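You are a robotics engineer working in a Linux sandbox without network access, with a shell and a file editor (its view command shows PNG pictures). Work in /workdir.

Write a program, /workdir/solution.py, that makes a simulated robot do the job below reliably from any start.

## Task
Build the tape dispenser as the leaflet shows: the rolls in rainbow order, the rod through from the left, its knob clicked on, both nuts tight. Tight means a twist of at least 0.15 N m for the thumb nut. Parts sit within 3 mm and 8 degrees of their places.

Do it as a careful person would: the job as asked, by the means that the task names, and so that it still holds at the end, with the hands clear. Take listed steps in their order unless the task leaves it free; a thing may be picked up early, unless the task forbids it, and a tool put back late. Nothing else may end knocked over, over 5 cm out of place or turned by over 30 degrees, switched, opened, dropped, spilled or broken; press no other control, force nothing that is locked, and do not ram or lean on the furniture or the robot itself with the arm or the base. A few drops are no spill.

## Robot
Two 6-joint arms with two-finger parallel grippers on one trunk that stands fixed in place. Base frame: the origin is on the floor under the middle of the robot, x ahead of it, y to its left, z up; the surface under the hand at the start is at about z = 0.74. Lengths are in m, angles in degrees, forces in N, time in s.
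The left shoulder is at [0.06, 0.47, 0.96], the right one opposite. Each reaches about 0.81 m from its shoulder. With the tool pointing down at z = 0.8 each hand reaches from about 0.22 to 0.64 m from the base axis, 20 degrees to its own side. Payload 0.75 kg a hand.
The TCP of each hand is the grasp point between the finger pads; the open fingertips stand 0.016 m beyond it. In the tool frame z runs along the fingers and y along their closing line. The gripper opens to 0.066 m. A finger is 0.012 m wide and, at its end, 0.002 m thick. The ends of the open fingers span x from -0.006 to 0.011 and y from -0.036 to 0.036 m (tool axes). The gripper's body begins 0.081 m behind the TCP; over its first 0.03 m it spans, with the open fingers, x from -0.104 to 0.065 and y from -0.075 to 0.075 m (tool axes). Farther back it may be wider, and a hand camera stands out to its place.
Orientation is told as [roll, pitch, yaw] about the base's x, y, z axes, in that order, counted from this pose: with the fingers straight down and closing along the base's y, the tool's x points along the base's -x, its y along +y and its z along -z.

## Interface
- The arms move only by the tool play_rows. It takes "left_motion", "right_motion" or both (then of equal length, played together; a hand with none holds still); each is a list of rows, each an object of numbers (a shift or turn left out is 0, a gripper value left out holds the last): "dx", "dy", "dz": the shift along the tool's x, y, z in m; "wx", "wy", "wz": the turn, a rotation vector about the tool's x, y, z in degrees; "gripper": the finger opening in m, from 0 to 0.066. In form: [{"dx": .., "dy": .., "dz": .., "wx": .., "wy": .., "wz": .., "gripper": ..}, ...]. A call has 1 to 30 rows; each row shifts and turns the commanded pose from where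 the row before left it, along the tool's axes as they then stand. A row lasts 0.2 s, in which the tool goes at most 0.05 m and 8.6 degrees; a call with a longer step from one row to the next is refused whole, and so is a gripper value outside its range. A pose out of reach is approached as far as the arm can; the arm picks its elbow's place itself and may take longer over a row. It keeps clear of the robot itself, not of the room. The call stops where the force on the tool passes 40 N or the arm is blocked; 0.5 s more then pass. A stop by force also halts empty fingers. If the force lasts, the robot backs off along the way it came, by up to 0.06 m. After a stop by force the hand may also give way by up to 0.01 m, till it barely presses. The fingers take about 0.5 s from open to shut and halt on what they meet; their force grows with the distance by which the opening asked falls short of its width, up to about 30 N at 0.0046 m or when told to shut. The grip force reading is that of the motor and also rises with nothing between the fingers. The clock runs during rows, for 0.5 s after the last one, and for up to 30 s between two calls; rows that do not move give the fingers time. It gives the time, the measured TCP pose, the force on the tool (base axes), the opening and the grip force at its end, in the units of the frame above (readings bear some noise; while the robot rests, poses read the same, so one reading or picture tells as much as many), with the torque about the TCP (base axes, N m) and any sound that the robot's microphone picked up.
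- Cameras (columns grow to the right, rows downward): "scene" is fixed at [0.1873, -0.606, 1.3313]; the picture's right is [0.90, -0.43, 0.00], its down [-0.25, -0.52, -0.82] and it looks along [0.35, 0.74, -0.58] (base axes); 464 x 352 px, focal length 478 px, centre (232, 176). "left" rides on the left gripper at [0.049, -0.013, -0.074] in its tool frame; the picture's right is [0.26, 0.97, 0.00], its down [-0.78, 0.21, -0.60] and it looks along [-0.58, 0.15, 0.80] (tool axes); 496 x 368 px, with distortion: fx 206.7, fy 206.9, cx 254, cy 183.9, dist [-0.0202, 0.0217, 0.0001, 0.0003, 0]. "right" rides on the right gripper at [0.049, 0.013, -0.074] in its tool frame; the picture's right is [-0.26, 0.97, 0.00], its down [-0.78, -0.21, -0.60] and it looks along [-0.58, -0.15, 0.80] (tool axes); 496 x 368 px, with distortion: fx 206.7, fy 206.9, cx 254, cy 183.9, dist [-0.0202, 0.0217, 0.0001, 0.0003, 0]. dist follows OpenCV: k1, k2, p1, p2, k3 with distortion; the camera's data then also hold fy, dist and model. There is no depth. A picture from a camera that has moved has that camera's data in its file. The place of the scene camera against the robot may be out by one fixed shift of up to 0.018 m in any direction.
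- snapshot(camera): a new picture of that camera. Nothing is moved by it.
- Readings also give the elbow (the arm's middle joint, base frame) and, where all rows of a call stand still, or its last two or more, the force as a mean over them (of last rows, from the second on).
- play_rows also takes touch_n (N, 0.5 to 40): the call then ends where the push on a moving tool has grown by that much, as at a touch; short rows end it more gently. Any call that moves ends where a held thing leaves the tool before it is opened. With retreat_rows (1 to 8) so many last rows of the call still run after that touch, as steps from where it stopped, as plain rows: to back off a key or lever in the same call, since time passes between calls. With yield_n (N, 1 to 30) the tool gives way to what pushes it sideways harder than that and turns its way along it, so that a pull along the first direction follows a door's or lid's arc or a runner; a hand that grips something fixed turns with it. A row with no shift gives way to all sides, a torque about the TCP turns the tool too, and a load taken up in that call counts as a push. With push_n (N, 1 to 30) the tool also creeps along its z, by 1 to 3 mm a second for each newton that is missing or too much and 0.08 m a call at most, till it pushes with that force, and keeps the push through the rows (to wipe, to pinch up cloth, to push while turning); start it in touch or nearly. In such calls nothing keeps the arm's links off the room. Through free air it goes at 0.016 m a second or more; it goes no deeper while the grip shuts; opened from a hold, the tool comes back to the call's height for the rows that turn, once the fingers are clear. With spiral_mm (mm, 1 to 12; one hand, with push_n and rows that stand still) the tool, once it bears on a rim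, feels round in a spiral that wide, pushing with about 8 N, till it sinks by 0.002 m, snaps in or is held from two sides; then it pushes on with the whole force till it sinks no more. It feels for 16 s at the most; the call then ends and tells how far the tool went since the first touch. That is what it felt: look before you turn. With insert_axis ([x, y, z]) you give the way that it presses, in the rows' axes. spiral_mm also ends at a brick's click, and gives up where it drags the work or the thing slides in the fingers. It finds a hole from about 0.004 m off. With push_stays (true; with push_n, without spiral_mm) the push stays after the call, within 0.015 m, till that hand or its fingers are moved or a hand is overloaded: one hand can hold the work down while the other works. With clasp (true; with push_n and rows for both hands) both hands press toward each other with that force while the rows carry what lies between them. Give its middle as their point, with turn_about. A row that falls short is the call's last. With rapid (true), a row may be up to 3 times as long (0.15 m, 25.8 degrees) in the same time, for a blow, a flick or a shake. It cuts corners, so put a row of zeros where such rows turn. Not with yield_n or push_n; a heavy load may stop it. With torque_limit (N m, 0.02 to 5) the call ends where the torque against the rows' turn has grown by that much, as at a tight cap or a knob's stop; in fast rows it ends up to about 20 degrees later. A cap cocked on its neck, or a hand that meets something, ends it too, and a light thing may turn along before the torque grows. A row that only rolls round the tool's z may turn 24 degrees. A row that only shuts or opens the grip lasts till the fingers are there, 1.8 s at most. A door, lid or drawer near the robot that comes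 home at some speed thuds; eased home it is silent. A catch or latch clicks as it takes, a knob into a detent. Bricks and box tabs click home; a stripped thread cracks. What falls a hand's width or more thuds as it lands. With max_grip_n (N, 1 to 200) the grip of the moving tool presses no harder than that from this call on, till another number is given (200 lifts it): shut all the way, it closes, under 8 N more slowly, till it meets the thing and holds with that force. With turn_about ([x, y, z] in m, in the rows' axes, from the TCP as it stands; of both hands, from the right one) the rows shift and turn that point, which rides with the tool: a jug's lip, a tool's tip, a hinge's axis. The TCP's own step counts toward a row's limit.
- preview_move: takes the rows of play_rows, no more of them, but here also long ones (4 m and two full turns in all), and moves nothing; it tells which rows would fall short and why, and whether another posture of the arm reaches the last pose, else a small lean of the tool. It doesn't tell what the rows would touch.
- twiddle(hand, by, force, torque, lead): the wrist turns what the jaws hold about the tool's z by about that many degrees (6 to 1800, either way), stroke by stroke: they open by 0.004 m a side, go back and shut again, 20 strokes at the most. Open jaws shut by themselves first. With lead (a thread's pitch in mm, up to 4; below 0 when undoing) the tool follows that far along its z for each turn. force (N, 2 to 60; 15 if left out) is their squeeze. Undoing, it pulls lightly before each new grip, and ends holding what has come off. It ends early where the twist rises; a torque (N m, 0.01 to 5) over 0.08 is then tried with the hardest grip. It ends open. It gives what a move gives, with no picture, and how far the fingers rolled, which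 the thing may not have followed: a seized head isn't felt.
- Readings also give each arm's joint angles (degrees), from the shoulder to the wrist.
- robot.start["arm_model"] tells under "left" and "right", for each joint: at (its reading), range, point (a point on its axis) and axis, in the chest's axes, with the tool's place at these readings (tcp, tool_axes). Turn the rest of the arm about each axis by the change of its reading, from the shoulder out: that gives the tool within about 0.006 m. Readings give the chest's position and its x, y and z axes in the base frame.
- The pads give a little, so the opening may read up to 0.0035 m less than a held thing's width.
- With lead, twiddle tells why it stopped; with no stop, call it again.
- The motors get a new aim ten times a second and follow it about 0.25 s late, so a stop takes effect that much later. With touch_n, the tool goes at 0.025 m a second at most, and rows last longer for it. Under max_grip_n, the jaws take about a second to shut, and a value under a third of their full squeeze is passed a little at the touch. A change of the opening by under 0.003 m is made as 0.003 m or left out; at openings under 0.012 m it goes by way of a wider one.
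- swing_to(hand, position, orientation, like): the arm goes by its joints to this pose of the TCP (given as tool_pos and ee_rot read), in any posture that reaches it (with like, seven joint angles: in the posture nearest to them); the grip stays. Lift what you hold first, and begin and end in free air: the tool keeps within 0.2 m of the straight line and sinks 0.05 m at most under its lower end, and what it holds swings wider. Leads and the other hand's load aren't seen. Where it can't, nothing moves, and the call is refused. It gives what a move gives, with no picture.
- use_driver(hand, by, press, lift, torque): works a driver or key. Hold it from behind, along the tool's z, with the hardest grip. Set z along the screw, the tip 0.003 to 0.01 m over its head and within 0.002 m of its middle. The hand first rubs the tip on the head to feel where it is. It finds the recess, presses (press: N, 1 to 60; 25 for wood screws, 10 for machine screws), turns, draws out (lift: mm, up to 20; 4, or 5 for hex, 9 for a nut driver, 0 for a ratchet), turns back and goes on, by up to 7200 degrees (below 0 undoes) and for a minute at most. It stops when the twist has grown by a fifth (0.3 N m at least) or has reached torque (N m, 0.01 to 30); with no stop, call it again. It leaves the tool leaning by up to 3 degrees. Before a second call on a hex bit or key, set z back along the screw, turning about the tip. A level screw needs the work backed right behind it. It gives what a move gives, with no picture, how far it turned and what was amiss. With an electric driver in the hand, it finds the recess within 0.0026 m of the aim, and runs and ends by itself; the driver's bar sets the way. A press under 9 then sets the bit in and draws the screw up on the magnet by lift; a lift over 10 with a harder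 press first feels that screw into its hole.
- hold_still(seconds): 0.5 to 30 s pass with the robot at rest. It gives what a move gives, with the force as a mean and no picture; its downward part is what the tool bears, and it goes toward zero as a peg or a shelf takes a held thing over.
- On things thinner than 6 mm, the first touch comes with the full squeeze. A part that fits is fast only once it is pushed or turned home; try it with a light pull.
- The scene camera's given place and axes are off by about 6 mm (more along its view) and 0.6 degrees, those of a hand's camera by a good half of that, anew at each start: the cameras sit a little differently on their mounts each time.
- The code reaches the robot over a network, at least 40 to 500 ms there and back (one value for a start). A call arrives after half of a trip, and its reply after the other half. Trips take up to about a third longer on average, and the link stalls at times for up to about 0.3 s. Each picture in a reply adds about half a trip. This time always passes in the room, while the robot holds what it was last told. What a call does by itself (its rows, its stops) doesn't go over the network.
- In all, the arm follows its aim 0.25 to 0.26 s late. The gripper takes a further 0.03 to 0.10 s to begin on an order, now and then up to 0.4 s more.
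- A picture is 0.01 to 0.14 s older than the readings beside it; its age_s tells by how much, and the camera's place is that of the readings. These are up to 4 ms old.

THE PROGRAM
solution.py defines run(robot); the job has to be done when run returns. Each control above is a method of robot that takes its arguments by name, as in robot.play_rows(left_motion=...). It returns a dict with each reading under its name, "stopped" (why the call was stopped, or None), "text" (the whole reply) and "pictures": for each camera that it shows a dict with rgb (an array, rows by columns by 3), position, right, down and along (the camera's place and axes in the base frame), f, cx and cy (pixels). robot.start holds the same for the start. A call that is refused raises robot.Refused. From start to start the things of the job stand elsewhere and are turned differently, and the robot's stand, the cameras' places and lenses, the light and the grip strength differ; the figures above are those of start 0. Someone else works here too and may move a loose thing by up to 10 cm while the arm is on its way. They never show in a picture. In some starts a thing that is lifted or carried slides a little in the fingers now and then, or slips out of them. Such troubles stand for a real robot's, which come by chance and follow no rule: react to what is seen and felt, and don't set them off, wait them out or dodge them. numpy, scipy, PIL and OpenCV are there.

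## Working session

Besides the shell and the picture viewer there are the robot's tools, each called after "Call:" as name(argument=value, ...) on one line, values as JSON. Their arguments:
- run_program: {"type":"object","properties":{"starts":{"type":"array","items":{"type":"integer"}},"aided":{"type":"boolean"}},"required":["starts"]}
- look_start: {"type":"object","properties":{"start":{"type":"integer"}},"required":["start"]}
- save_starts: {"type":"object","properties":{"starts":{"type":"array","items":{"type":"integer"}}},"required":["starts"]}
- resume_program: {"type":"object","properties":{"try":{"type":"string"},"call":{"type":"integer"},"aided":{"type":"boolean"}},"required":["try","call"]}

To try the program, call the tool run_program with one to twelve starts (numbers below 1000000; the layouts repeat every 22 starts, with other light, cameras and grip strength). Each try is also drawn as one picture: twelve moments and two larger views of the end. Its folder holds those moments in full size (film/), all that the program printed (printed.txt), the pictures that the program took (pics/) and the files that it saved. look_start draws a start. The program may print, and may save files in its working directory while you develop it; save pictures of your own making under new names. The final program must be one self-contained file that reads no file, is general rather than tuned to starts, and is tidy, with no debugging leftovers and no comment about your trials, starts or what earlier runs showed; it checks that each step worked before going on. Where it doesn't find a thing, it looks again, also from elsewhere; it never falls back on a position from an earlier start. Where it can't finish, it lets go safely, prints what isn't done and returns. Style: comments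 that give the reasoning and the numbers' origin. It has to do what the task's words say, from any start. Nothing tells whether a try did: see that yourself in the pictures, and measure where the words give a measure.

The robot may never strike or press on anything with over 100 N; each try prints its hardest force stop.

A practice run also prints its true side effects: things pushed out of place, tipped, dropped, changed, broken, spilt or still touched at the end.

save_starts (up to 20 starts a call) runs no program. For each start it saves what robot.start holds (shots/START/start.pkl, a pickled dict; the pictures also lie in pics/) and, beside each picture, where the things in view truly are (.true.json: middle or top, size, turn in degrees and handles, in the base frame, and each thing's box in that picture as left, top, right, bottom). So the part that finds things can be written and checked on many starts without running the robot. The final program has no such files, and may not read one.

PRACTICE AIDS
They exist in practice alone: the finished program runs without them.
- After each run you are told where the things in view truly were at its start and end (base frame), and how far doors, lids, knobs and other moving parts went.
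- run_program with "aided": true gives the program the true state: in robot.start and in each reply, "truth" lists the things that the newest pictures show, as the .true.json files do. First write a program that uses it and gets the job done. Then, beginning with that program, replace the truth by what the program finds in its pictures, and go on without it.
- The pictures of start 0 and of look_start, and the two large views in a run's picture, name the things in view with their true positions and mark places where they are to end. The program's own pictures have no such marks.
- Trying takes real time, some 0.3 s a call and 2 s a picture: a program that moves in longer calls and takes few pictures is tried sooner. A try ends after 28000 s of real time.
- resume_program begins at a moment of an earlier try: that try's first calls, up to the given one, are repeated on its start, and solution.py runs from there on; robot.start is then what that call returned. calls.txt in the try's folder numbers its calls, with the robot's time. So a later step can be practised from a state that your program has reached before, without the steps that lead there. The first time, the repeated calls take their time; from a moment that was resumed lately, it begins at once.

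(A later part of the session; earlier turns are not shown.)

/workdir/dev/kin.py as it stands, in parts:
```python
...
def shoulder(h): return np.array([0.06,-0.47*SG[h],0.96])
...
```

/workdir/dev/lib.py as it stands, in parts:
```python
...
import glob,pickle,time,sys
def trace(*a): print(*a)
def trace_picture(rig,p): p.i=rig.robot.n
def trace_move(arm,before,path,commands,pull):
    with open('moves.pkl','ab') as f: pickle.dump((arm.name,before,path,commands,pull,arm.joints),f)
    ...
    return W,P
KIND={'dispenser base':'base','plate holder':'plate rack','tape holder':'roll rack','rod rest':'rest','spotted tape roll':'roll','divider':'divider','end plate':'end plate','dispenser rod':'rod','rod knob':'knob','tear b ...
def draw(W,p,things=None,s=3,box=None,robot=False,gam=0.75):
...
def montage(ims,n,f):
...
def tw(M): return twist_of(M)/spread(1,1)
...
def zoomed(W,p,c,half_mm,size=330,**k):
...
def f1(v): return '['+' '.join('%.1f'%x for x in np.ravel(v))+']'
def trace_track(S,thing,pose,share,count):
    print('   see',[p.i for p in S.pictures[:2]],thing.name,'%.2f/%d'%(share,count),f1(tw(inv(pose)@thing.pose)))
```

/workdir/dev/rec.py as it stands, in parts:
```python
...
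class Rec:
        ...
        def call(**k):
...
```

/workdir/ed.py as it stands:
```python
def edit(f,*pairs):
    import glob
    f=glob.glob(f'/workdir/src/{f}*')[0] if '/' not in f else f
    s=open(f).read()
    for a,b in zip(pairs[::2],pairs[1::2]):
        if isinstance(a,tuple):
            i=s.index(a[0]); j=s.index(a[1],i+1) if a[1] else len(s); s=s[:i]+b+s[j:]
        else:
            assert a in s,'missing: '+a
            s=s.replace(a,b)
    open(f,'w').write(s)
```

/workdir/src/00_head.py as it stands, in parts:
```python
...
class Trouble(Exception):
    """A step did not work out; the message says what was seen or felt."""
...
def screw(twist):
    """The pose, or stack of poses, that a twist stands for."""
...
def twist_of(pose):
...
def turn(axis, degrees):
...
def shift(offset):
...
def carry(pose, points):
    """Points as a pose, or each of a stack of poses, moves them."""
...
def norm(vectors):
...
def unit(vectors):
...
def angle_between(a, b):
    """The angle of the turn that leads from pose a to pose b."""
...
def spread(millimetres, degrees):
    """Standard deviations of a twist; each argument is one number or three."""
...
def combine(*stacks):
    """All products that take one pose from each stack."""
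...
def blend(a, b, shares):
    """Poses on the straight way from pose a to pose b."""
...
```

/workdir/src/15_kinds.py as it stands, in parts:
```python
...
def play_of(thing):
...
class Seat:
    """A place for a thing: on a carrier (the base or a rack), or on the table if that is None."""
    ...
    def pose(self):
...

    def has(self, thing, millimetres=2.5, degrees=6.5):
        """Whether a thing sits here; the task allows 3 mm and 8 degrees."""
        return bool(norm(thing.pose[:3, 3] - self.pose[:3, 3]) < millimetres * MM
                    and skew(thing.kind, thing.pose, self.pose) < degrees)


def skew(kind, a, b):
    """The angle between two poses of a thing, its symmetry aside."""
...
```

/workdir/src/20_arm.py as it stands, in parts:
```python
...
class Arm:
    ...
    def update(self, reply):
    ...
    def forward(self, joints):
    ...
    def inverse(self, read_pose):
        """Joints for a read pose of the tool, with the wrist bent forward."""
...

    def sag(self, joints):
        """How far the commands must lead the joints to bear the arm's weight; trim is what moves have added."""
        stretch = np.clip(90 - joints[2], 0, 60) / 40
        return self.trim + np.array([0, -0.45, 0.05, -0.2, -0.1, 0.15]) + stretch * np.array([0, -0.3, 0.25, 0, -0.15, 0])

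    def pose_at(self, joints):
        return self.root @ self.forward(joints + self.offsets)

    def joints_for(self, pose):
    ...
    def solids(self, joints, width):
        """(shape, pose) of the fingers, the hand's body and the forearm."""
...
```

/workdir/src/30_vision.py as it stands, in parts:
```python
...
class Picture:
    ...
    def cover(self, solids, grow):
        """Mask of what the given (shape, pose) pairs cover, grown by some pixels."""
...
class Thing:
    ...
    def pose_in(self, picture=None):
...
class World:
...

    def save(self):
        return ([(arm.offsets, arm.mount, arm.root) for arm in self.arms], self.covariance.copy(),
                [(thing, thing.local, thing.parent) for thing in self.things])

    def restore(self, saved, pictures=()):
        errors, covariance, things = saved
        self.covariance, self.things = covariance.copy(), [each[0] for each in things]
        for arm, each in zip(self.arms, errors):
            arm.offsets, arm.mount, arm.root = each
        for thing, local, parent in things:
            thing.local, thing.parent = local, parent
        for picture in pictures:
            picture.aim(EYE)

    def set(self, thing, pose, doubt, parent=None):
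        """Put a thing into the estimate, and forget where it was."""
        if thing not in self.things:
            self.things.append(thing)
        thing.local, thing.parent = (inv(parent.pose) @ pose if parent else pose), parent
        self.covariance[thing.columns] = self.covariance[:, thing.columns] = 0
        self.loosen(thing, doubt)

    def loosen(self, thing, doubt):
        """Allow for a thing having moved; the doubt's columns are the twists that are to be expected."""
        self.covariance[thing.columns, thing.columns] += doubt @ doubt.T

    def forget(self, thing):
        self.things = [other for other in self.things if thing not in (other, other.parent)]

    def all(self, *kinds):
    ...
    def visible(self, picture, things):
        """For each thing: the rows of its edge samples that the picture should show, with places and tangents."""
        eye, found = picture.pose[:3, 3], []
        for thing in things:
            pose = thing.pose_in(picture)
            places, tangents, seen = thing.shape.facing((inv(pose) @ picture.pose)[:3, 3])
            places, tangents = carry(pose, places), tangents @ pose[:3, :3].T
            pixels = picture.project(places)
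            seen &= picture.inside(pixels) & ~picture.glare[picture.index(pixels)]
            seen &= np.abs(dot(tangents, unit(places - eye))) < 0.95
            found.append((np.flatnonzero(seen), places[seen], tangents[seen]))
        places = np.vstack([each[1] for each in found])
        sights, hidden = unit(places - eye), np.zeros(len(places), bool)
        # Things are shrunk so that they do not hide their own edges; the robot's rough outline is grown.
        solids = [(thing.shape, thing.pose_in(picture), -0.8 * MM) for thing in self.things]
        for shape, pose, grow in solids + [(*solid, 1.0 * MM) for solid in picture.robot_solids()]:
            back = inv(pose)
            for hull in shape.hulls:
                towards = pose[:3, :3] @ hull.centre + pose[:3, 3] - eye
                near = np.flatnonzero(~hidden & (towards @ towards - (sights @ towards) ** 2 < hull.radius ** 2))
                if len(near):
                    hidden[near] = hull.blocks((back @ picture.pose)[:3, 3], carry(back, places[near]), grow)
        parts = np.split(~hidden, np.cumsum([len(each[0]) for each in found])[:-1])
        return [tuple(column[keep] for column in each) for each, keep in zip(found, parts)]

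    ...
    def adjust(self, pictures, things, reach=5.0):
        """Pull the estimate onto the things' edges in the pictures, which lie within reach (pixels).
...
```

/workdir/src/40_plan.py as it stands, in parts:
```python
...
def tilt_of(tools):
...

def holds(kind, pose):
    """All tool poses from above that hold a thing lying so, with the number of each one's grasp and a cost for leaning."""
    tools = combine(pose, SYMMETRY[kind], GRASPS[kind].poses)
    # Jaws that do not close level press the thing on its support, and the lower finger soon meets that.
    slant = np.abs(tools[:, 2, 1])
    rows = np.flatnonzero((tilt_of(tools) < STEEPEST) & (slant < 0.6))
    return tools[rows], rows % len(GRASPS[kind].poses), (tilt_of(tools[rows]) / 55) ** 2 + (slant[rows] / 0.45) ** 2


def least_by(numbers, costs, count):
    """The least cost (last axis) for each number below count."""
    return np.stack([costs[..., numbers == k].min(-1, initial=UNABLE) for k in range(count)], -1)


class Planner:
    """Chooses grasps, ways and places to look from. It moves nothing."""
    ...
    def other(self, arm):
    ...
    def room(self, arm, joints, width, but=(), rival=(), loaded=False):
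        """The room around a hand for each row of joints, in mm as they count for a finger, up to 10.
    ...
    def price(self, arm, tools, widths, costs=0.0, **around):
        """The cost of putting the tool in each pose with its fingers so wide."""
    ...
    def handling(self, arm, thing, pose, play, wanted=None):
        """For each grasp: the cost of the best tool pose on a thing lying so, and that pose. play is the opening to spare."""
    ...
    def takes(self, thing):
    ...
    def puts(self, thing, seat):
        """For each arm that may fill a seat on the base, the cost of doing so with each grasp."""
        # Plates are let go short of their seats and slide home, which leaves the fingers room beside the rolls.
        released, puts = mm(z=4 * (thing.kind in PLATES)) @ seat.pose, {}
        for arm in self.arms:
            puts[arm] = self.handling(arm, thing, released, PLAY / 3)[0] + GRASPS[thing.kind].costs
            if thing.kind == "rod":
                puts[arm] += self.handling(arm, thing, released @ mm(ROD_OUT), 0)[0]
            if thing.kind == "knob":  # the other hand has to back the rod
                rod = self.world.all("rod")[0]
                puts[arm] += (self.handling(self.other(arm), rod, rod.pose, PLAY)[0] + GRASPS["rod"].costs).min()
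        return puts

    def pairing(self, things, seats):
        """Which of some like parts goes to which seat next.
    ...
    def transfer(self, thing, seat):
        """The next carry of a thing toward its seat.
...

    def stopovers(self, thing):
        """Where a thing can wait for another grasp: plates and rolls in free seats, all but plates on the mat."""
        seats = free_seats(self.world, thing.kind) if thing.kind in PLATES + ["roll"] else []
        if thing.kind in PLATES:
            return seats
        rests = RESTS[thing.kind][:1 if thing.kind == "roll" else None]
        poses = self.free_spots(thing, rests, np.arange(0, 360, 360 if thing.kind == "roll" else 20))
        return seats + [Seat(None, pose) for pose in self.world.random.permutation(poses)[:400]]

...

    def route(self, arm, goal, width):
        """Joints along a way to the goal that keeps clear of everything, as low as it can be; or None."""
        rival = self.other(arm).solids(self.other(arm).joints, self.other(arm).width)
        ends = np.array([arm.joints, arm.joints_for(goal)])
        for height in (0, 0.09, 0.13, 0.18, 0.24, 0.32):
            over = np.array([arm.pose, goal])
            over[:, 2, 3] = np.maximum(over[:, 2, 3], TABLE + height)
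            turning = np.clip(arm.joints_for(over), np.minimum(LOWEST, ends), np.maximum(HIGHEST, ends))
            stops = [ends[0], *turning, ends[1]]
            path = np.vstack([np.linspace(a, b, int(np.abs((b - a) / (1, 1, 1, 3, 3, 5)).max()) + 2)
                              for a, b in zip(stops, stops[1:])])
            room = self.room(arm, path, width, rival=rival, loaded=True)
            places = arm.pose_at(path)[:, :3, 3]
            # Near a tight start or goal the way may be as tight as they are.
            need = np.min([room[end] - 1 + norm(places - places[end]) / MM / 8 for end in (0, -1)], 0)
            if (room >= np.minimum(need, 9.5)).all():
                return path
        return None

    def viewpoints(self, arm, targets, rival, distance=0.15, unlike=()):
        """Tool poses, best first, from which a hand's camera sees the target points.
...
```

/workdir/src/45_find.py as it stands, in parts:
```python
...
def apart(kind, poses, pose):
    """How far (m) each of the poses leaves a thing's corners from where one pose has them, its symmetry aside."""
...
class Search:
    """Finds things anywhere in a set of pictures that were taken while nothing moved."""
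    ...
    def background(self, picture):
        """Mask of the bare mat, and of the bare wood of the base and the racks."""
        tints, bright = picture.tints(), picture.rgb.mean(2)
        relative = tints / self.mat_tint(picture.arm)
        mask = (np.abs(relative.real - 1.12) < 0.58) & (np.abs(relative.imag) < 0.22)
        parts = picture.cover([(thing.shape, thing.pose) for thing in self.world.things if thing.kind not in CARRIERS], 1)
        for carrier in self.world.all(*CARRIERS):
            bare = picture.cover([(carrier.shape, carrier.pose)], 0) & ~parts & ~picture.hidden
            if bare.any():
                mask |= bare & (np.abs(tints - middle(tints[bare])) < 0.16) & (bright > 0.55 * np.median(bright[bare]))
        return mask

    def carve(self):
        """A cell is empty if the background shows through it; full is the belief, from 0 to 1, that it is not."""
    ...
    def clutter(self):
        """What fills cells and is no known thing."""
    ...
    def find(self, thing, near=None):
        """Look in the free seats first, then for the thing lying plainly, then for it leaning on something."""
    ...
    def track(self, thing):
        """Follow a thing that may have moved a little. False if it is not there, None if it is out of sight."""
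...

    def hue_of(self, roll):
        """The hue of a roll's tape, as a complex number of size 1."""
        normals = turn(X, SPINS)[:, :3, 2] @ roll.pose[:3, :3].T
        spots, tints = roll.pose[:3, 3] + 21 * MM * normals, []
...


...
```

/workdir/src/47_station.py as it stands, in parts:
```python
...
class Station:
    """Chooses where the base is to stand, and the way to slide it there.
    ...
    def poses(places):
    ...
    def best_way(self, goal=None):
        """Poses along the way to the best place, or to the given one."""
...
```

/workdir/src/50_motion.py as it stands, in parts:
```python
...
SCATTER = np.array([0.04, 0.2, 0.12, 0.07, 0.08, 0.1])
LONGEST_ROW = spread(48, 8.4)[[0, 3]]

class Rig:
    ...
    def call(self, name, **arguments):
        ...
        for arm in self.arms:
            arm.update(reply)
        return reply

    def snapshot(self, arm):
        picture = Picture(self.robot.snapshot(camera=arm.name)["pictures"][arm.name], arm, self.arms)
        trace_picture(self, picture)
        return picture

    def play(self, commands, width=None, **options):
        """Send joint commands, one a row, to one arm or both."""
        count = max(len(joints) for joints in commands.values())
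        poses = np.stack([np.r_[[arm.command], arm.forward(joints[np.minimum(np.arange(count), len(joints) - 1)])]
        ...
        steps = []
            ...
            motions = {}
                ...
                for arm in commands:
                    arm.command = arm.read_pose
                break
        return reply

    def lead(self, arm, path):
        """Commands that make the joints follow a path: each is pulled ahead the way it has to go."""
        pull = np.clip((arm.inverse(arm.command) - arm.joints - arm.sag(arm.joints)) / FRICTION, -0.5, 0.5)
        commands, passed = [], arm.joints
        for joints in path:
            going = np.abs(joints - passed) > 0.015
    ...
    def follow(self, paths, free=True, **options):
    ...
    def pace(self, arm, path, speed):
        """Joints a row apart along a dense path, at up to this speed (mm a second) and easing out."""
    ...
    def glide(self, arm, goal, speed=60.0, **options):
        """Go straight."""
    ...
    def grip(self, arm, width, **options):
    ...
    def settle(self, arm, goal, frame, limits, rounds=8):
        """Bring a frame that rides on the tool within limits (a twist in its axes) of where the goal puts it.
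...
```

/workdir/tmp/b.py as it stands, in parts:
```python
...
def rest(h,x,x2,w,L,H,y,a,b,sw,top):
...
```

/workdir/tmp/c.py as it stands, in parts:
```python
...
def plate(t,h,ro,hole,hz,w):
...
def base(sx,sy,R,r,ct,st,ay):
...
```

```bash
cd /workdir && python - <<'EOF'
from ed import edit
edit('20',('    def sag(','    def pose_at'),'''    def sag(self, joints):
        """How far the commands must lead the joints to bear the arm's weight; trim is what moves have added."""
        reach = norm((self.forward(joints)[:3, 3] - self.shoulder)[:2])
        return self.trim + np.array([0, -0.3 - 2.0 * reach, -0.3, 0, 0, 0])

''')
edit('30',('    def save(','    def loosen'),'''    def save(self):
        return ([(arm.offsets, arm.mount, arm.root) for arm in self.arms], self.covariance.copy(),
                [(thing.local, thing.parent) for thing in self.kit], self.things)

    def restore(self, saved, pictures=()):
        errors, covariance, places, self.things = saved
        self.covariance = covariance.copy()
        for arm, each in zip(self.arms, errors):
            arm.offsets, arm.mount, arm.root = each
        for thing, each in zip(self.kit, places):
            thing.local, thing.parent = each
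        for picture in pictures:
            picture.aim(EYE)

    def set(self, thing, pose, doubt, parent=None):
        """Put a thing into the estimate, with what rides on it, and forget where it was."""
        self.things = [each for each in self.kit if each in self.things or thing in (each, each.parent)]
        thing.local, thing.parent = (inv(parent.pose) @ pose if parent else pose), parent
        self.covariance[thing.columns] = self.covariance[:, thing.columns] = 0
        self.loosen(thing, doubt)

''','''        self.things = [other for other in self.things if thing not in (other, other.parent)]
''','''        """Take a thing out of the estimate; its pose stays as the last known one."""
        self.things = [other for other in self.things if thing not in (other, other.parent)]
        thing.local, thing.parent = thing.pose, None

    def load(self, arm):
        """The thing in a hand, or None."""
        return next((thing for thing in self.things if thing.parent is arm), None)
''')
edit('40',('def holds(','def least_by'),'''def lean_cost(tools):
    # Jaws that do not close level press the thing on its support, and the lower finger soon meets that.
    return (tilt_of(tools) / 55) ** 2 + (tools[..., 2, 1] / 0.45) ** 2


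def holds(kind, pose):
    """All tool poses from above that hold a thing lying so, with the number of each one's grasp and a cost for leaning."""
    tools = combine(pose, SYMMETRY[kind], GRASPS[kind].poses)
    rows = np.flatnonzero((tilt_of(tools) < STEEPEST) & (np.abs(tools[:, 2, 1]) < 0.6))
    return tools[rows], rows % len(GRASPS[kind].poses), lean_cost(tools[rows])


def released(kind, seat):
    """Where a thing is let go: plates slide the last bit, which leaves the fingers room beside the rolls."""
    return mm(z=4 if kind in PLATES else 0.5) @ seat.pose


''',('        # Plates are let go short','            if thing.kind == "knob"'),'''        puts = {}
        for arm in self.arms:
            puts[arm] = self.handling(arm, thing, released(thing.kind, seat), PLAY / 3)[0] + GRASPS[thing.kind].costs
            if thing.kind == "rod":
                puts[arm] += self.handling(arm, thing, seat.pose @ mm(ROD_OUT), 0)[0]
''','''    def stopovers(self, thing):''','''    def setting(self, thing, places):
        """The cheapest of some places for a thing as it is held: the cost, the place, and the turn of its symmetry."""
        arm, turns = thing.parent, combine(SYMMETRY[thing.kind])
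        tools = combine([released(thing.kind, place) for place in places], inv(thing.local @ turns))
        costs = self.price(arm, tools, arm.width + PLAY / 3, lean_cost(tools), but=[thing])
        return costs.min(), places[costs.argmin() // len(turns)], turns[costs.argmin() % len(turns)]

    def stopovers(self, thing):''',
'def route(self, arm, goal, width):','def route(self, arm, goal):','self.room(arm, path, width, rival=rival, loaded=True)','self.room(arm, path, arm.width, rival=rival, loaded=True)')
edit('45',('    def hue_of','        """The hue'),'''    def take_stock(self):
        """Check each known thing and search for the others: the carriers first, as their bare wood shows up the parts."""
        world, arms_before = self.world, self.world.covariance[:36, :36].copy()
        for group in (world.kit[:len(CARRIERS)], world.kit[len(CARRIERS):]):
            for thing in group:
                if thing in world.things and thing.parent not in world.arms and self.track(thing) is False:
                    world.forget(thing)
            self.carve()
            for near in (False, True):
                for thing in group:
                    if thing not in world.things and not (near and thing.local is EYE):
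                        self.find(thing, thing.pose[:3, 3] if near else None)
        # The search has used each picture many times over, so the estimate is made once more from its old doubts.
        for thing in world.things:
            world.set(thing, thing.pose, play_of(thing), thing.parent)
        world.covariance = block_diag(arms_before, *(world.covariance[thing.columns, thing.columns] for thing in world.kit))
        world.adjust(self.pictures, world.things, 3)
        world.clutter = self.clutter()
        rolls = world.all("roll")
        hues = np.array([HUES[roll.number] if roll.parent in world.arms else self.hue_of(roll) for roll in rolls])
        for k, number in zip(*linear_sum_assignment(np.abs(hues[:, None] - HUES) ** 2)):
            rolls[k].number, rolls[k].name = number, RAINBOW[number] + " roll"

    def hue_of(self, roll):
''',
'''        parts = picture.cover([(thing.shape, thing.pose) for''','''        parts = picture.cover([(thing.shape, thing.pose_in(picture)) for''',
'''    for thing in things:
        for hull in thing.shape.hulls:
            corners''','''    for thing in things:
        for hull in [] if isinstance(thing.parent, Arm) else thing.shape.hulls:
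            corners''')
edit('50','''            arm.update(reply)
        return reply

    def snapshot''','''            arm.update(reply)
        return reply

    def swing(self, arm, joints):
        """Go by the robot's own planner. Rows count from the commanded pose, which is known from here on."""
        arm.command = arm.forward(joints)
        turned = Rotation.from_matrix((arm.command @ TOOL_DOWN)[:3, :3]).as_euler("xyz", degrees=True)
        self.call("swing_to", hand=arm.name, position=arm.command[:3, 3].tolist(), orientation=turned.tolist(),
                  like=np.insert(joints, 2, 0).tolist())

    def snapshot''',
'''                    arm.command = arm.read_pose
                break
        return reply
''','''                    arm.command = arm.read_pose
                break
        for arm in self.arms:
            thing = self.world.load(arm)
            if thing and arm.width < EMPTY:
                self.world.forget(thing)
                raise Trouble(f"the {thing.name} has left the fingers")
        return reply
''','''LONGEST_ROW =''','''EMPTY = 0.3 * MM  # shut jaws read less than this
LONGEST_ROW =''')
EOF
cat > src/55_handle.py <<'EOF'
# ---------------------------------------------------------------------------- looking, taking and putting

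PARK = np.array([5.0, -25, 120, 0, 80, 0])
# Where the left hand looks from, 0.18 m up; the right one mirrors it. Each is x, y, the lean away
# from the shoulder, the lean sideways and the roll. The varied wrist postures tell the joints' errors apart.
SURVEY = [(0.55, 0.1, 20, 0, -135), (0.4, 0.1, 40, 0, -135), (0.3, 0.1, -15, 0, -45), (0.3, 0.3, 20, -25, -45),
          (0.4, 0.3, -15, -25, 0), (0.5, 0.3, -15, 25, 90), (0.5, 0.4, 0, 0, 90), (0.55, 0.0, 40, 0, 135),
          (0.55, 0.2, 20, 25, 135), (0.4, 0.2, 40, 25, 135)]


def above(tool):
    """A tool pose raised till the fingertips clear everything of the kit."""
    return mm(z=max(35, 78 - ((tool @ TIPS)[2, 3] - TABLE) / MM)) @ tool


class Worker(Rig):
    """What is done alike for all parts."""

    def __init__(self, robot):
        super().__init__(robot)
        self.planner = Planner(self.world)
        self.surveys = 0

    def go(self, arm, path, speed=150.0, **options):
        return self.follow({arm: self.pace(arm, path, speed)}, **options)

    def travel(self, arm, goal, ask=True):
        """Go round everything to a tool pose; the other arm is asked to make way if it is free."""
        rival = self.planner.other(arm)
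        for _ in range(4):
            path = self.planner.route(arm, goal)
            crowded = self.planner.room(arm, arm.joints_for(goal[None]), arm.width, self.world.things,
                                        rival.solids(rival.joints, rival.width)) < 1
            if (path is None or crowded) and ask and not self.world.load(rival):
                self.park(rival, ask=False)
                path = self.planner.route(arm, goal)
            if path is None:
                raise Trouble(f"the {arm.name} hand finds no clear way")
            if not self.go(arm, path, 100 if self.world.load(arm) else 150)["stopped"]:
                return
        raise Trouble(f"the {arm.name} arm is stopped again and again")

    def park(self, arm, ask=True):
        if np.abs(arm.joints - PARK).max() > 4:
            self.travel(arm, arm.pose_at(PARK), ask)

    def survey(self):
        """Look over the whole table with both hands, each time from a little elsewhere, and take stock."""
        left, pictures = self.arms[0], []
        for arm in self.arms:
            self.park(arm)
        for arm in self.arms:
            load = self.world.load(arm)
            if load and load.kind in LONG:
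                continue
            if not load:
                self.grip(arm, WIDE)
            for x, y, lean, side, roll in SURVEY:
                bearing = np.degrees(np.arctan2(y - left.shoulder[1], x - left.shoulder[0]))
                tool = (shift((x, y - 0.015 * (self.surveys % 3), TABLE + 0.18)) @ turn(Z, bearing) @ turn(Y, -lean)
                        @ turn(X, side) @ TOOL_DOWN @ turn(Z, roll * (1 - 0.3 * (self.surveys % 2))))
                self.go(arm, np.linspace(arm.joints, left.inverse(tool), 60), 170)
                pictures.append(self.snapshot(arm))
            self.go(arm, np.linspace(arm.joints, PARK, 60), 170)
        if not self.world.things:
            self.world.tie(pictures)
        Search(self.world, pictures).take_stock()
        self.surveys += 1

    def look(self, arms, *things):
        """Measure where some things are, with the cameras as they stand."""
        things, pictures = [thing for thing in things if thing], [self.snapshot(arm) for arm in arms]
        for thing in things:
            if Search(self.world, pictures).track(thing) is False:
                raise Trouble(f"the {thing.name} is not seen where it was expected")
        trace_look(self, pictures, things)

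    def watch(self, arm, targets, tools=()):
        """Bring the other hand to where it sees the target points, clear of this one here and in the given poses.

        Returns the hands whose cameras can be used.
        """
        observer = self.planner.other(arm)
        if self.world.load(observer):
            return [arm]
        rival = [solid for joints in (arm.joints, *map(arm.joints_for, tools)) for solid in arm.solids(joints, arm.width)]
        own = unit(targets.mean(0) - (arm.pose @ arm.mount)[:3, 3])
        for view in self.planner.viewpoints(observer, targets, rival, unlike=[own])[:5]:
            path = self.planner.route(observer, view)
            if path is not None and not self.go(observer, path)["stopped"]:
                return self.arms
        self.park(observer, ask=False)
        return [arm]

    def take(self, arm, thing, tool, width):
        """Close a hand on a thing, with a look from just above it first."""
        grasp = inv(thing.pose) @ tool
        self.travel(arm, above(tool))
        for _ in range(3):
            self.look([arm], thing.parent, thing)
            tools, planned = combine(thing.pose, SYMMETRY[thing.kind], grasp), tool
            tool = tools[angle_between(tools, tool).argmin()]
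            if norm(tool[:3, 3] - planned[:3, 3]) < 6 * MM:
                break
            self.glide(arm, above(tool))
        self.descend(arm, thing, tool, width)
        self.close(arm, thing, tool, width)

    def descend(self, arm, thing, tool, width):
        """Bring the jaws round a thing; they are lined up just before they pass its top."""
        top = carry(thing.pose, thing.shape.hulls[0].corners)[:, 2].max()
        gate = mm(z=np.clip((top - (tool @ TIPS)[2, 3]) / MM + 8, 8, 20)) @ tool
        self.glide(arm, gate, width=width + PLAY)
        self.settle(arm, gate, TIPS, spread((2, 1.5, 3), 2))
        self.glide(arm, tool, 30, free=False)
        self.settle(arm, tool, TIPS, spread((1.2, 0.8, 1.2), 1.2), 5)

    def close(self, arm, thing, tool, width):
        # The jaws draw the thing to their middle and square it up; along them it stays as it lay.
        miss = twist_of(inv(arm.pose @ TIPS) @ tool @ TIPS)
        self.grip(arm, 0)
        trace("   grip", thing.name, f1(miss / spread(1, 1)), "width %.1f of %.0f" % (arm.width / MM, width / MM))
        if not max(width - 5 * MM, EMPTY) < arm.width < width + 3 * MM:
            self.let_go(arm, width + PLAY)
            raise Trouble(f"the jaws did not close on the {thing.name} as they should")
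        local = TIPS @ screw(miss * (1, 0, 1, 0, 1, 0)) @ inv(tool @ TIPS) @ thing.pose
        self.world.set(thing, arm.pose @ local, ANYHOW / 50, arm)

    def let_go(self, arm, width):
        """Open just enough to be free, rise, and only then open wide."""
        self.grip(arm, width)
        self.glide(arm, above(arm.pose), 50, free=False)
        self.grip(arm, WIDE)

    def release(self, thing, seat, eyes):
        """Let go of a thing in its seat, and see where it has come to rest."""
        arm = thing.parent
        self.world.set(thing, seat.pose, ANYHOW / 50, seat.carrier)
        self.let_go(arm, arm.width + 6 * MM)
        self.look(eyes, seat.carrier, thing)
        trace("   rests", thing.name, f1(tw(inv(seat.pose) @ thing.pose)))

    def present(self, thing, seat, offset, spots):
        """Carry a thing to an offset from its seat, and see both there from two sides. Returns the hands that see."""
        arm = thing.parent
        cost, _, turned = self.planner.setting(thing, [seat])
        if cost >= UNABLE:
            raise Trouble(f"the {thing.name} cannot be put in place as it is held")
        self.world.set(thing, thing.pose @ turned, ANYHOW / 50, arm)
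        self.travel(arm, seat.pose @ offset @ inv(thing.local))
        eyes = self.watch(arm, carry(seat.pose, np.array(spots) * MM), [seat.pose @ inv(thing.local)])
        self.look(eyes, seat.carrier, thing)
        return eyes

    def move(self, thing, pose, speed=40.0, **options):
        self.glide(thing.parent, pose @ inv(thing.local), speed, **options)

    def line_up(self, thing, pose, point, limits, rounds=8):
        return self.settle(thing.parent, pose @ inv(thing.local), thing.local @ point, limits, rounds)

    def feed(self, thing, seat, before, after, point, limits, eyes, slides=False, tries=15):
        """Bring a point of a held thing from before an opening into it; both poses count from the seat.

        A move scatters by about as much as the parts have play, and the forces are lost in the arm's
        friction. So it tries gently, tells from the way gone whether it is in, and else backs off and
        tries again. slides says that the carrier may be pushed along instead, which only a look shows.
        """
        way = (after @ point - before @ point)[:3, 3]
        aim = np.zeros(3)
        for attempt in range(tries):
            self.move(thing, seat.pose @ shift(aim) @ before, free=False)
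            if attempt % 3 == slides:
                self.look(eyes, seat.carrier, thing)
            self.line_up(thing, seat.pose @ shift(aim) @ before, point, limits)
            start = (inv(seat.pose) @ thing.pose @ point - after @ point)[:3, 3]
            self.move(thing, shift(seat.pose[:3, :3] @ unit(way) * (-start @ unit(way))) @ thing.pose, 12, free=False)
            if slides:
                self.look(eyes, seat.carrier)
            miss = (inv(seat.pose) @ thing.pose @ point - after @ point)[:3, 3]
            trace("   feed", attempt, "aim", f1(aim / MM), "start", f1(start / MM), "miss", f1(miss / MM), f1(thing.parent.force))
            if miss @ unit(way) > -2.2 * MM:
                return
            # The pictures may be out by as much as the play, too, so later tries spread round the aim.
            aim = np.cross(unit(way), np.cross(self.world.random.normal(size=3) * limits[:3], unit(way))) * min(attempt / 3, 1.5)
        self.move(thing, seat.pose @ before, free=False)
        raise Trouble(f"the {thing.name} does not go in")
EOF
cat > src/60_job.py <<'EOF'
# ---------------------------------------------------------------------------- the job

ORDER = ["roll", "divider", "end plate", "rod", "knob", "bar", "nut"]  # as in the leaflet


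class Job(Worker):
    """The steps of the leaflet."""

    def __init__(self, robot):
        super().__init__(robot)
        self.base = self.world.kit[0]
        self.station = None

    def place_base(self):
        """Slide the base to where both hands can work on it, held by the web between two pockets."""
        grasps = GRASPS["base"]
        for _ in range(6):
            way = Station(self.planner).best_way(self.station)
            self.station = way[-1]
            if Seat(None, self.station).has(self.base, 16, 8):
                return
            # A grip is good for as far along the way as its arm can follow.
            options = []
            for arm, grasp in itertools.product(self.arms, grasps.poses):
                tools = way[::3] @ grasp
                costs = self.planner.price(arm, tools, grasps.widths[0] + PLAY, lean_cost(tools), but=[self.base])
                costs[1:] += UNABLE * (np.abs(np.diff(arm.joints_for(tools), axis=0)).max(1) > 60)
                count = np.cumprod(costs < 12).sum()
                if count > 3:
                    options.append((costs[:count].max() - count, arm, grasp, way[:3 * count]))
            if not options:
                raise Trouble("no hand can slide the base")
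            _, arm, grasp, leg = min(options, key=lambda option: option[0])
            trace("slide", arm.name, len(leg), len(way))
            self.park(self.planner.other(arm))
            self.take(arm, self.base, self.base.pose @ grasp, grasps.widths[0])
            self.go(arm, np.vstack([arm.joints, arm.joints_for(leg @ inv(self.base.local))]), 50, free=False)
            self.line_up(self.base, leg[-1], EYE, spread(4, 3), 3)
            level = shift(np.r_[self.base.pose[:2, 3], TABLE]) @ turn(Z, np.degrees(np.arctan2(*self.base.pose[1::-1, 0])))
            self.release(self.base, Seat(None, level), [arm])
        raise Trouble("the base does not get to its place")

    def lay(self, thing, seat):
        """Put a thing down on the table."""
        up = inv(seat.pose) @ mm(z=50) @ seat.pose
        eyes = self.present(thing, seat, up, [(0, 0, 0), up[:3, 3] / MM])
        self.move(thing, mm(z=8) @ seat.pose)
        self.line_up(thing, mm(z=8) @ seat.pose, EYE, spread(1.5, 2))
        self.move(thing, seat.pose, 15, free=False)
        self.release(thing, seat, eyes)

    def seat_roll(self, roll, seat):
        """A roll sinks 5 mm into its pocket, which is 2 mm wider than it."""
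        eyes = self.present(roll, seat, mm(z=48), [(0, 0, -15), (0, 0, 20), (0, 0, 48)])
        self.feed(roll, seat, mm(z=9), mm(z=-0.5), mm(z=-18), spread((0.6, 1.5, 2), (20, 2, 1.5)), eyes)
        self.release(roll, seat, eyes)

    def seat_plate(self, plate, seat):
        """A slot has 0.8 mm of play both ways, so one corner goes in first and then finds the slot's end.

        It is the corner farther from the shoulder, as the arm drifts that way when it meets something.
        """
        side = np.sign((inv(seat.pose)[:3, :3] @ (seat.pose[:3, 3] - plate.parent.shoulder))[1])
        corner = mm(0, 25 * side, PLATE_FOOT)

        def dipped(depth, inset, tilt):
            return mm(0, -inset * side, 11 - depth) @ corner @ turn(X, -side * tilt) @ inv(corner)

        eyes = self.present(plate, seat, mm(z=52), [(0, -22, -15), (0, 22, -15), (0, -15, 30), (0, 15, 30)])
        limits = spread((0.4, 1.5, 1.2), (2, 1.5, 0.7))
        self.line_up(plate, seat.pose @ mm(z=52), corner, 4 * limits)
        for _ in range(4):
            self.feed(plate, seat, dipped(-2.5, 4, 7), dipped(4, 4, 7), corner, limits, eyes)
            path = np.vstack([blend(*pair, np.linspace(0, 1, 10)) for pair in itertools.pairwise(
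                [inv(seat.pose) @ plate.pose, dipped(3, -1, 7), dipped(4, -1, 1), dipped(8, -0.5, 0)])])
            self.go(plate.parent, plate.parent.joints_for(seat.pose @ path @ inv(plate.local)), 15, free=False)
            trace("   plate", f1(tw(inv(seat.pose) @ plate.pose)))
            self.look(eyes, seat.carrier, plate)
            trace("   plate", f1(tw(inv(seat.pose) @ plate.pose)))
            if (inv(seat.pose) @ plate.pose @ mm(0, -25 * side, PLATE_FOOT))[2, 3] < (PLATE_FOOT + 9) * MM:
                return self.release(plate, seat, eyes)
        self.move(plate, seat.pose @ dipped(-3, 0, 0), free=False)
        raise Trouble(f"the {plate.name} stays on the rim of its slot")

    def put(self, thing, seat):
        if seat.carrier is None:
            return self.lay(thing, seat)
        {"roll": self.seat_roll, "divider": self.seat_plate, "end plate": self.seat_plate}[thing.kind](thing, seat)

    def open_seats(self, kind):
        """The seats on the base that still lack their part of this kind, and the parts that are not in place."""
        seats, things = [], self.world.all(kind)
        for number, local in enumerate(SEATS[kind, "base"]):
            seat = Seat(self.base, local)
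            there = [thing for thing in things if thing.parent is self.base and seat.has(thing) and thing.number in (None, number)]
            if there:
                things.remove(there[0])
            else:
                seats.append(seat)
        return seats, things

    def fetch(self, kind, seats, things):
        """Bring one part to its seat, or at least to where it can be taken better."""
        if not things:
            raise Trouble(f"a {kind} is nowhere to be seen")
        if kind == "roll":
            # A roll whose pocket holds another one has to wait for that to go.
            free = [roll for roll in things if not any(
                Seat(self.base, SEATS[kind, "base"][roll.number]).has(other, 15, 181) for other in things if other is not roll)]
            thing = min(free, key=lambda roll: (roll.parent is not self.base) + min(take[0].min() for take in self.planner.takes(roll).values()) / UNABLE)
            seat = Seat(self.base, SEATS[kind, "base"][thing.number])
        else:
            thing, seat = self.planner.pairing(things, seats)
        for _ in range(4):
            cost, arm, tool, width, place = self.planner.transfer(thing, seat)
            trace("fetch", thing.name, arm.name, "%.1f" % cost, "lean %.0f" % tilt_of(tool), "to", place.carrier and place.carrier.name, f1(place.local[:3, 3] / MM))
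            if cost >= UNABLE:
                raise Trouble(f"no hand can bring the {thing.name} to its place")
            self.take(arm, thing, tool, width)
            self.glide(arm, mm(z=15) @ above(arm.pose), 40, free=False)
            self.put(thing, place)
            if place is seat:
                return

    def step(self):
        """Do the first thing that is not done. False if there is none."""
        for kind in ORDER:
            seats, things = self.open_seats(kind)
            if seats:
                self.fetch(kind, seats, things)
                return True
        return False
EOF
python - <<'EOF'
from ed import edit
edit('15','def has(self, thing, millimetres=2.5, degrees=6.5):','def has(self, thing, millimetres=2.8, degrees=7.5):')
edit('/workdir/dev/lib.py','def trace(*a): print(*a)','''JOB=None
def trace(*a): print(*(['#%d'%JOB.robot.n] if JOB else []),*a)''',
('def trace_track(',None),'''SEEN=[]
def trace_track(S,thing,pose,share,count):
    d=tw(inv(pose)@thing.pose)
    if len(S.pictures)<5: SEEN.append('%s %.2f/%d d%.1f,%.1f'%(thing.name[:7],share,count,norm(d[:3]),skew(thing.kind,pose,thing.pose)))
    if share<.6 or share>1 and len(S.pictures)>4: trace('   LOW',thing.name,'%.2f/%d'%(share,count),f1(d))
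    if share<.6 and len(S.pictures)<5: dump_look(S.world,S.pictures,[thing],'low')
def light(p):
    import copy
    p=copy.copy(p)
    for k in('features','edge_distance','hidden','glare'): p.__dict__.pop(k,None)
    return p
def dump_look(W,pictures,things,tag='look'):
    os.makedirs('looks',exist_ok=True); P=[light(p) for p in pictures]
    for p in P: p.rgb=None
    c=W.clutter; W.clutter=None
    pickle.dump((W,P,things),open(f'looks/{tag}{pictures[-1].i:04d}.pkl','wb')); W.clutter=c
def trace_look(job,pictures,things):
    trace('   see',''.join(p.arm.name[0] for p in pictures),' | '.join(SEEN)); SEEN.clear(); dump_look(job.world,pictures,things)
def get_look(run,n):
    d=sorted(glob.glob(f'/workdir/runs/*{run}'))[-1]; W,P,T=pickle.load(open(sorted(glob.glob(f'{d}/looks/*{int(n):04d}.pkl'))[0],'rb'))
    for p in P: p.rgb=cv2.imread(f'{d}/looks/{p.i}.png')[:,:,::-1].copy()
    return W,P,T
''','def trace_picture(rig,p): p.i=rig.robot.n','''def trace_picture(rig,p):
    p.i=rig.robot.n; os.makedirs('looks',exist_ok=True); cv2.imwrite(f'looks/{p.i}.png',p.rgb[:,:,::-1])''')
EOF
cat > dev/drive.py <<'EOF'
"""Dev driver: saves the job at each step and resumes from such a state."""
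import lib
from lib import *
from rec import Rec
import traceback,resource
def save(job,tag=''):
    R=job.robot; job.robot=None; pickle.dump(job,open(f'state{R.n:04d}.pkl','wb')); job.robot=R
    trace('== STATE',tag,'t=%.0f cpu=%.0f mem=%d'%(R.last['time_s'],time.process_time(),resource.getrusage(0).ru_maxrss//1000))
def begin(robot,resume=None):
    """resume: {start:(run,call)}"""
    sys.stdout=open('out.txt','w',buffering=1); R=Rec(robot); s=int(os.getcwd().split('start')[1].split('_')[0])
    if robot.start['time_s']>0:
        run,n=resume[s]; job=pickle.load(open(glob.glob(f'/workdir/runs/{run:03d}_start{s}*/state{n:04d}.pkl')[0],'rb')); job.robot=R; R.n=n
        lib.JOB=job
        for a in job.arms:
            q=a.joints; a.update(robot.start); trace('resumed',a.name,f1(a.joints-q))
    else:
        job=lib.JOB=Job(R)
        for a in job.arms: job.swing(a,PARK)
        job.survey(); save(job,'survey')
    job.s=s
    return job
def guard(f):
    def run(robot):
        try: f(robot)
        except Exception: traceback.print_exc(-3,file=sys.stdout); save(lib.JOB,'error')
    return run
EOF
cat > solution.py <<'EOF'
import sys; sys.path.insert(0,'/workdir/dev')
from drive import *
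@guard
def run(robot):
    job=begin(robot)
    job.place_base(); save(job,'base')
    lib.ORDER[3:]=[]
    for _ in range(16):
        if not job.step(): break
        save(job)
EOF
cat > v <<'EOF'
#!/usr/bin/env python3
# v run half_mm n... : overlays of looks -> tmp/a.png
import sys; sys.path.insert(0,'/workdir/dev')
from lib import *
ims=[]; run=sys.argv[1]; h=float(sys.argv[2])
for n in sys.argv[3:]:
    if ':' in n: run,n=n.split(':')
    W,P,T=get_look('start'+run if '_' not in run else run,n)
    for p in P: ims.append(zoomed(W,p,T[-1].pose_in(p)[:3,3],h,380,things=T) if h else draw(W,p,T,1.25))
montage(ims,min(len(ims),4 if h else 3),'/workdir/tmp/a.png')
EOF
chmod +x v; df -h /workdir | tail -1; python -c "
import sys; sys.path.insert(0,'dev'); import drive"
```

```text
/dev/vda        252G  3.1G   79G   4% /
```

Call:
run_program(starts=[0,1,3], aided=true)

```text
start 0: the program ran to its end; ended at 222 s after 85 calls; force stops 0; side effects: roll orange is still touched; picture: runs/016_start0/film.png
truly, at the start (base frame, m): dispenser base middle [0.424, -0.151, 0.767], turned 57.0 degrees; end plate middle [0.423, 0.222, 0.776], turned -99.0 degrees; end plate middle [0.394, 0.038, 0.776], turned -99.0 degrees; divider middle [0.418, 0.191, 0.772], turned -99.0 degrees; divider middle [0.413, 0.16, 0.772], turned -99.0 degrees; divider middle [0.408, 0.13, 0.772], turned -99.0 degrees; divider middle [0.403, 0.099, 0.772], turned -99.0 degrees; divider middle [0.398, 0.068, 0.772], turned -99.0 degrees; spotted tape roll middle [0.507, 0.134, 0.769], turned -86.0 degrees; spotted tape roll middle [0.5, 0.236, 0.769], turned -86.0 degrees; spotted tape roll middle [0.511, 0.066, 0.769], turned -86.0 degrees; spotted tape roll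 middle [0.502, 0.202, 0.769], turned -86.0 degrees; spotted tape roll middle [0.509, 0.1, 0.769], turned -86.0 degrees; spotted tape roll middle [0.504, 0.168, 0.769], turned -86.0 degrees; dispenser rod middle [0.62, 0.141, 0.762], turned -179.0 degrees; tear bar middle [0.532, 0.299, 0.746], turned -169.0 degrees
truly, at the end (base frame, m): dispenser base middle [0.283, 0.146, 0.767], turned -94.0 degrees; end plate middle [0.423, 0.222, 0.776], turned -99.0 degrees; end plate middle [0.394, 0.038, 0.776], turned -99.0 degrees; divider middle [0.418, 0.191, 0.772], turned -99.0 degrees; divider middle [0.413, 0.16, 0.772], turned -99.0 degrees; divider middle [0.408, 0.13, 0.772], turned -99.0 degrees; divider middle [0.403, 0.099, 0.772], turned -99.0 degrees; divider middle [0.398, 0.068, 0.772], turned -99.0 degrees; spotted tape roll middle [0.506, 0.135, 0.769], turned -86.0 degrees; spotted tape roll middle [0.306, 0.183, 0.817], turned -94.0 degrees; spotted tape roll middle [0.511, 0.067, 0.769], turned -86.0 degrees; spotted tape roll middle [0.502, 0.203, 0.769], turned -86.0 degrees; spotted tape roll middle [0.509, 0.101, 0.769], turned -86.0 degrees; spotted tape roll middle [0.504, 0.169, 0.769], turned -86.0 degrees; dispenser rod middle [0.62, 0.141, 0.762], turned -179.0 degrees; tear bar middle [0.532, 0.299, 0.746], turned -169.0 degrees

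start 1: the program ran to its end; ended at 392 s after 189 calls; force stops 0; side effects: roll orange is still touched; roll orange does not stay where it was left; picture: runs/016_start1/film.png
truly, at the start (base frame, m): dispenser base middle [0.417, -0.133, 0.767], turned 63.0 degrees; end plate middle [0.412, 0.229, 0.776], turned -107.0 degrees; end plate middle [0.358, 0.051, 0.776], turned -107.0 degrees; divider middle [0.403, 0.199, 0.772], turned -107.0 degrees; divider middle [0.394, 0.17, 0.772], turned -107.0 degrees; divider middle [0.385, 0.14, 0.772], turned -107.0 degrees; divider middle [0.376, 0.11, 0.772], turned -107.0 degrees; divider middle [0.367, 0.081, 0.772], turned -107.0 degrees; spotted tape roll middle [0.494, 0.126, 0.769], turned -91.0 degrees; spotted tape roll middle [0.602, 0.274, 0.747], turned -83.0 degrees; spotted tape roll middle [0.493, 0.058, 0.769], turned -91.0 degrees; spotted tape roll middle [0.407, 0.304, 0.747], turned 92.0 degrees; spotted tape roll middle [0.494, 0.092, 0.769], turned -91.0 degrees; spotted tape roll middle [0.495, 0.16, 0.769], turned -91.0 degrees; dispenser rod middle [0.627, 0.113, 0.762], turned 175.0 degrees; tear bar middle [0.581, 0.118, 0.762], turned -95.0 degrees
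truly, at the end (base frame, m): dispenser base middle [0.299, -0.064, 0.767], turned -105.0 degrees; end plate middle [0.412, 0.229, 0.776], turned -107.0 degrees; end plate middle [0.358, 0.051, 0.776], turned -107.0 degrees; divider middle [0.403, 0.199, 0.772], turned -107.0 degrees; divider middle [0.394, 0.17, 0.772], turned -107.0 degrees; divider middle [0.385, 0.14, 0.772], turned -107.0 degrees; divider middle [0.376, 0.11, 0.772], turned -107.0 degrees; divider middle [0.367, 0.081, 0.772], turned -107.0 degrees; spotted tape roll middle [0.34, -0.007, 0.771], turned -105.0 degrees; spotted tape roll middle [0.333, -0.033, 0.814], turned -106.0 degrees; spotted tape roll middle [0.494, 0.059, 0.769], turned -91.0 degrees; spotted tape roll middle [0.319, -0.082, 0.771], turned 75.0 degrees; spotted tape roll middle [0.495, 0.093, 0.769], turned -91.0 degrees; spotted tape roll middle [0.305, -0.133, 0.771], turned -105.0 degrees; dispenser rod middle [0.627, 0.113, 0.762], turned 175.0 degrees; tear bar middle [0.581, 0.118, 0.762], turned -95.0 degrees

start 3: the program ran to its end; ended at 779 s after 403 calls; force stops 0; side effects: roll base is still touched; roll divider0 is still touched; picture: runs/016_start3/film.png
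truly, at the start (base frame, m): dispenser base middle [0.428, -0.132, 0.767], turned -61.0 degrees; end plate middle [0.339, 0.261, 0.776], turned -79.0 degrees; end plate middle [0.374, 0.078, 0.776], turned -79.0 degrees; divider middle [0.345, 0.23, 0.772], turned -79.0 degrees; divider middle [0.351, 0.2, 0.772], turned -79.0 degrees; divider middle [0.357, 0.169, 0.772], turned -79.0 degrees; divider middle [0.362, 0.139, 0.772], turned -79.0 degrees; divider middle [0.368, 0.108, 0.772], turned -79.0 degrees; spotted tape roll middle [0.472, 0.135, 0.769], turned -92.0 degrees; spotted tape roll middle [0.553, 0.256, 0.747], turned -20.0 degrees; spotted tape roll middle [0.47, 0.067, 0.769], turned -92.0 degrees; spotted tape roll middle [0.481, 0.3, 0.747], turned -19.0 degrees; spotted tape roll middle [0.471, 0.101, 0.769], turned -92.0 degrees; spotted tape roll middle [0.473, 0.169, 0.769], turned -92.0 degrees; dispenser rod middle [0.631, 0.09, 0.762], turned 176.0 degrees; tear bar middle [0.584, 0.094, 0.762], turned -94.0 degrees
truly, at the end (base frame, m): dispenser base middle [0.236, 0.025, 0.767], turned -73.0 degrees; end plate middle [0.335, 0.267, 0.776], turned -79.0 degrees; end plate middle [0.37, 0.084, 0.776], turned -79.0 degrees; divider middle [0.288, 0.095, 0.787], turned -82.0 degrees; divider middle [0.266, 0.007, 0.772], turned -73.0 degrees; divider middle [0.251, 0.057, 0.772], turned -73.0 degrees; divider middle [0.259, 0.032, 0.772], turned -73.0 degrees; divider middle [0.274, -0.018, 0.772], turned -73.0 degrees; spotted tape roll middle [0.24, 0.096, 0.771], turned -73.0 degrees; spotted tape roll middle [0.246, 0.075, 0.772], turned -69.0 degrees; spotted tape roll middle [0.256, 0.044, 0.771], turned -73.0 degrees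; spotted tape roll middle [0.263, 0.019, 0.771], turned -73.0 degrees; spotted tape roll middle [0.271, -0.006, 0.771], turned -73.0 degrees; spotted tape roll middle [0.284, -0.053, 0.763], turned -142.0 degrees; dispenser rod middle [0.631, 0.09, 0.762], turned 176.0 degrees; tear bar middle [0.584, 0.094, 0.762], turned -94.0 degrees
```

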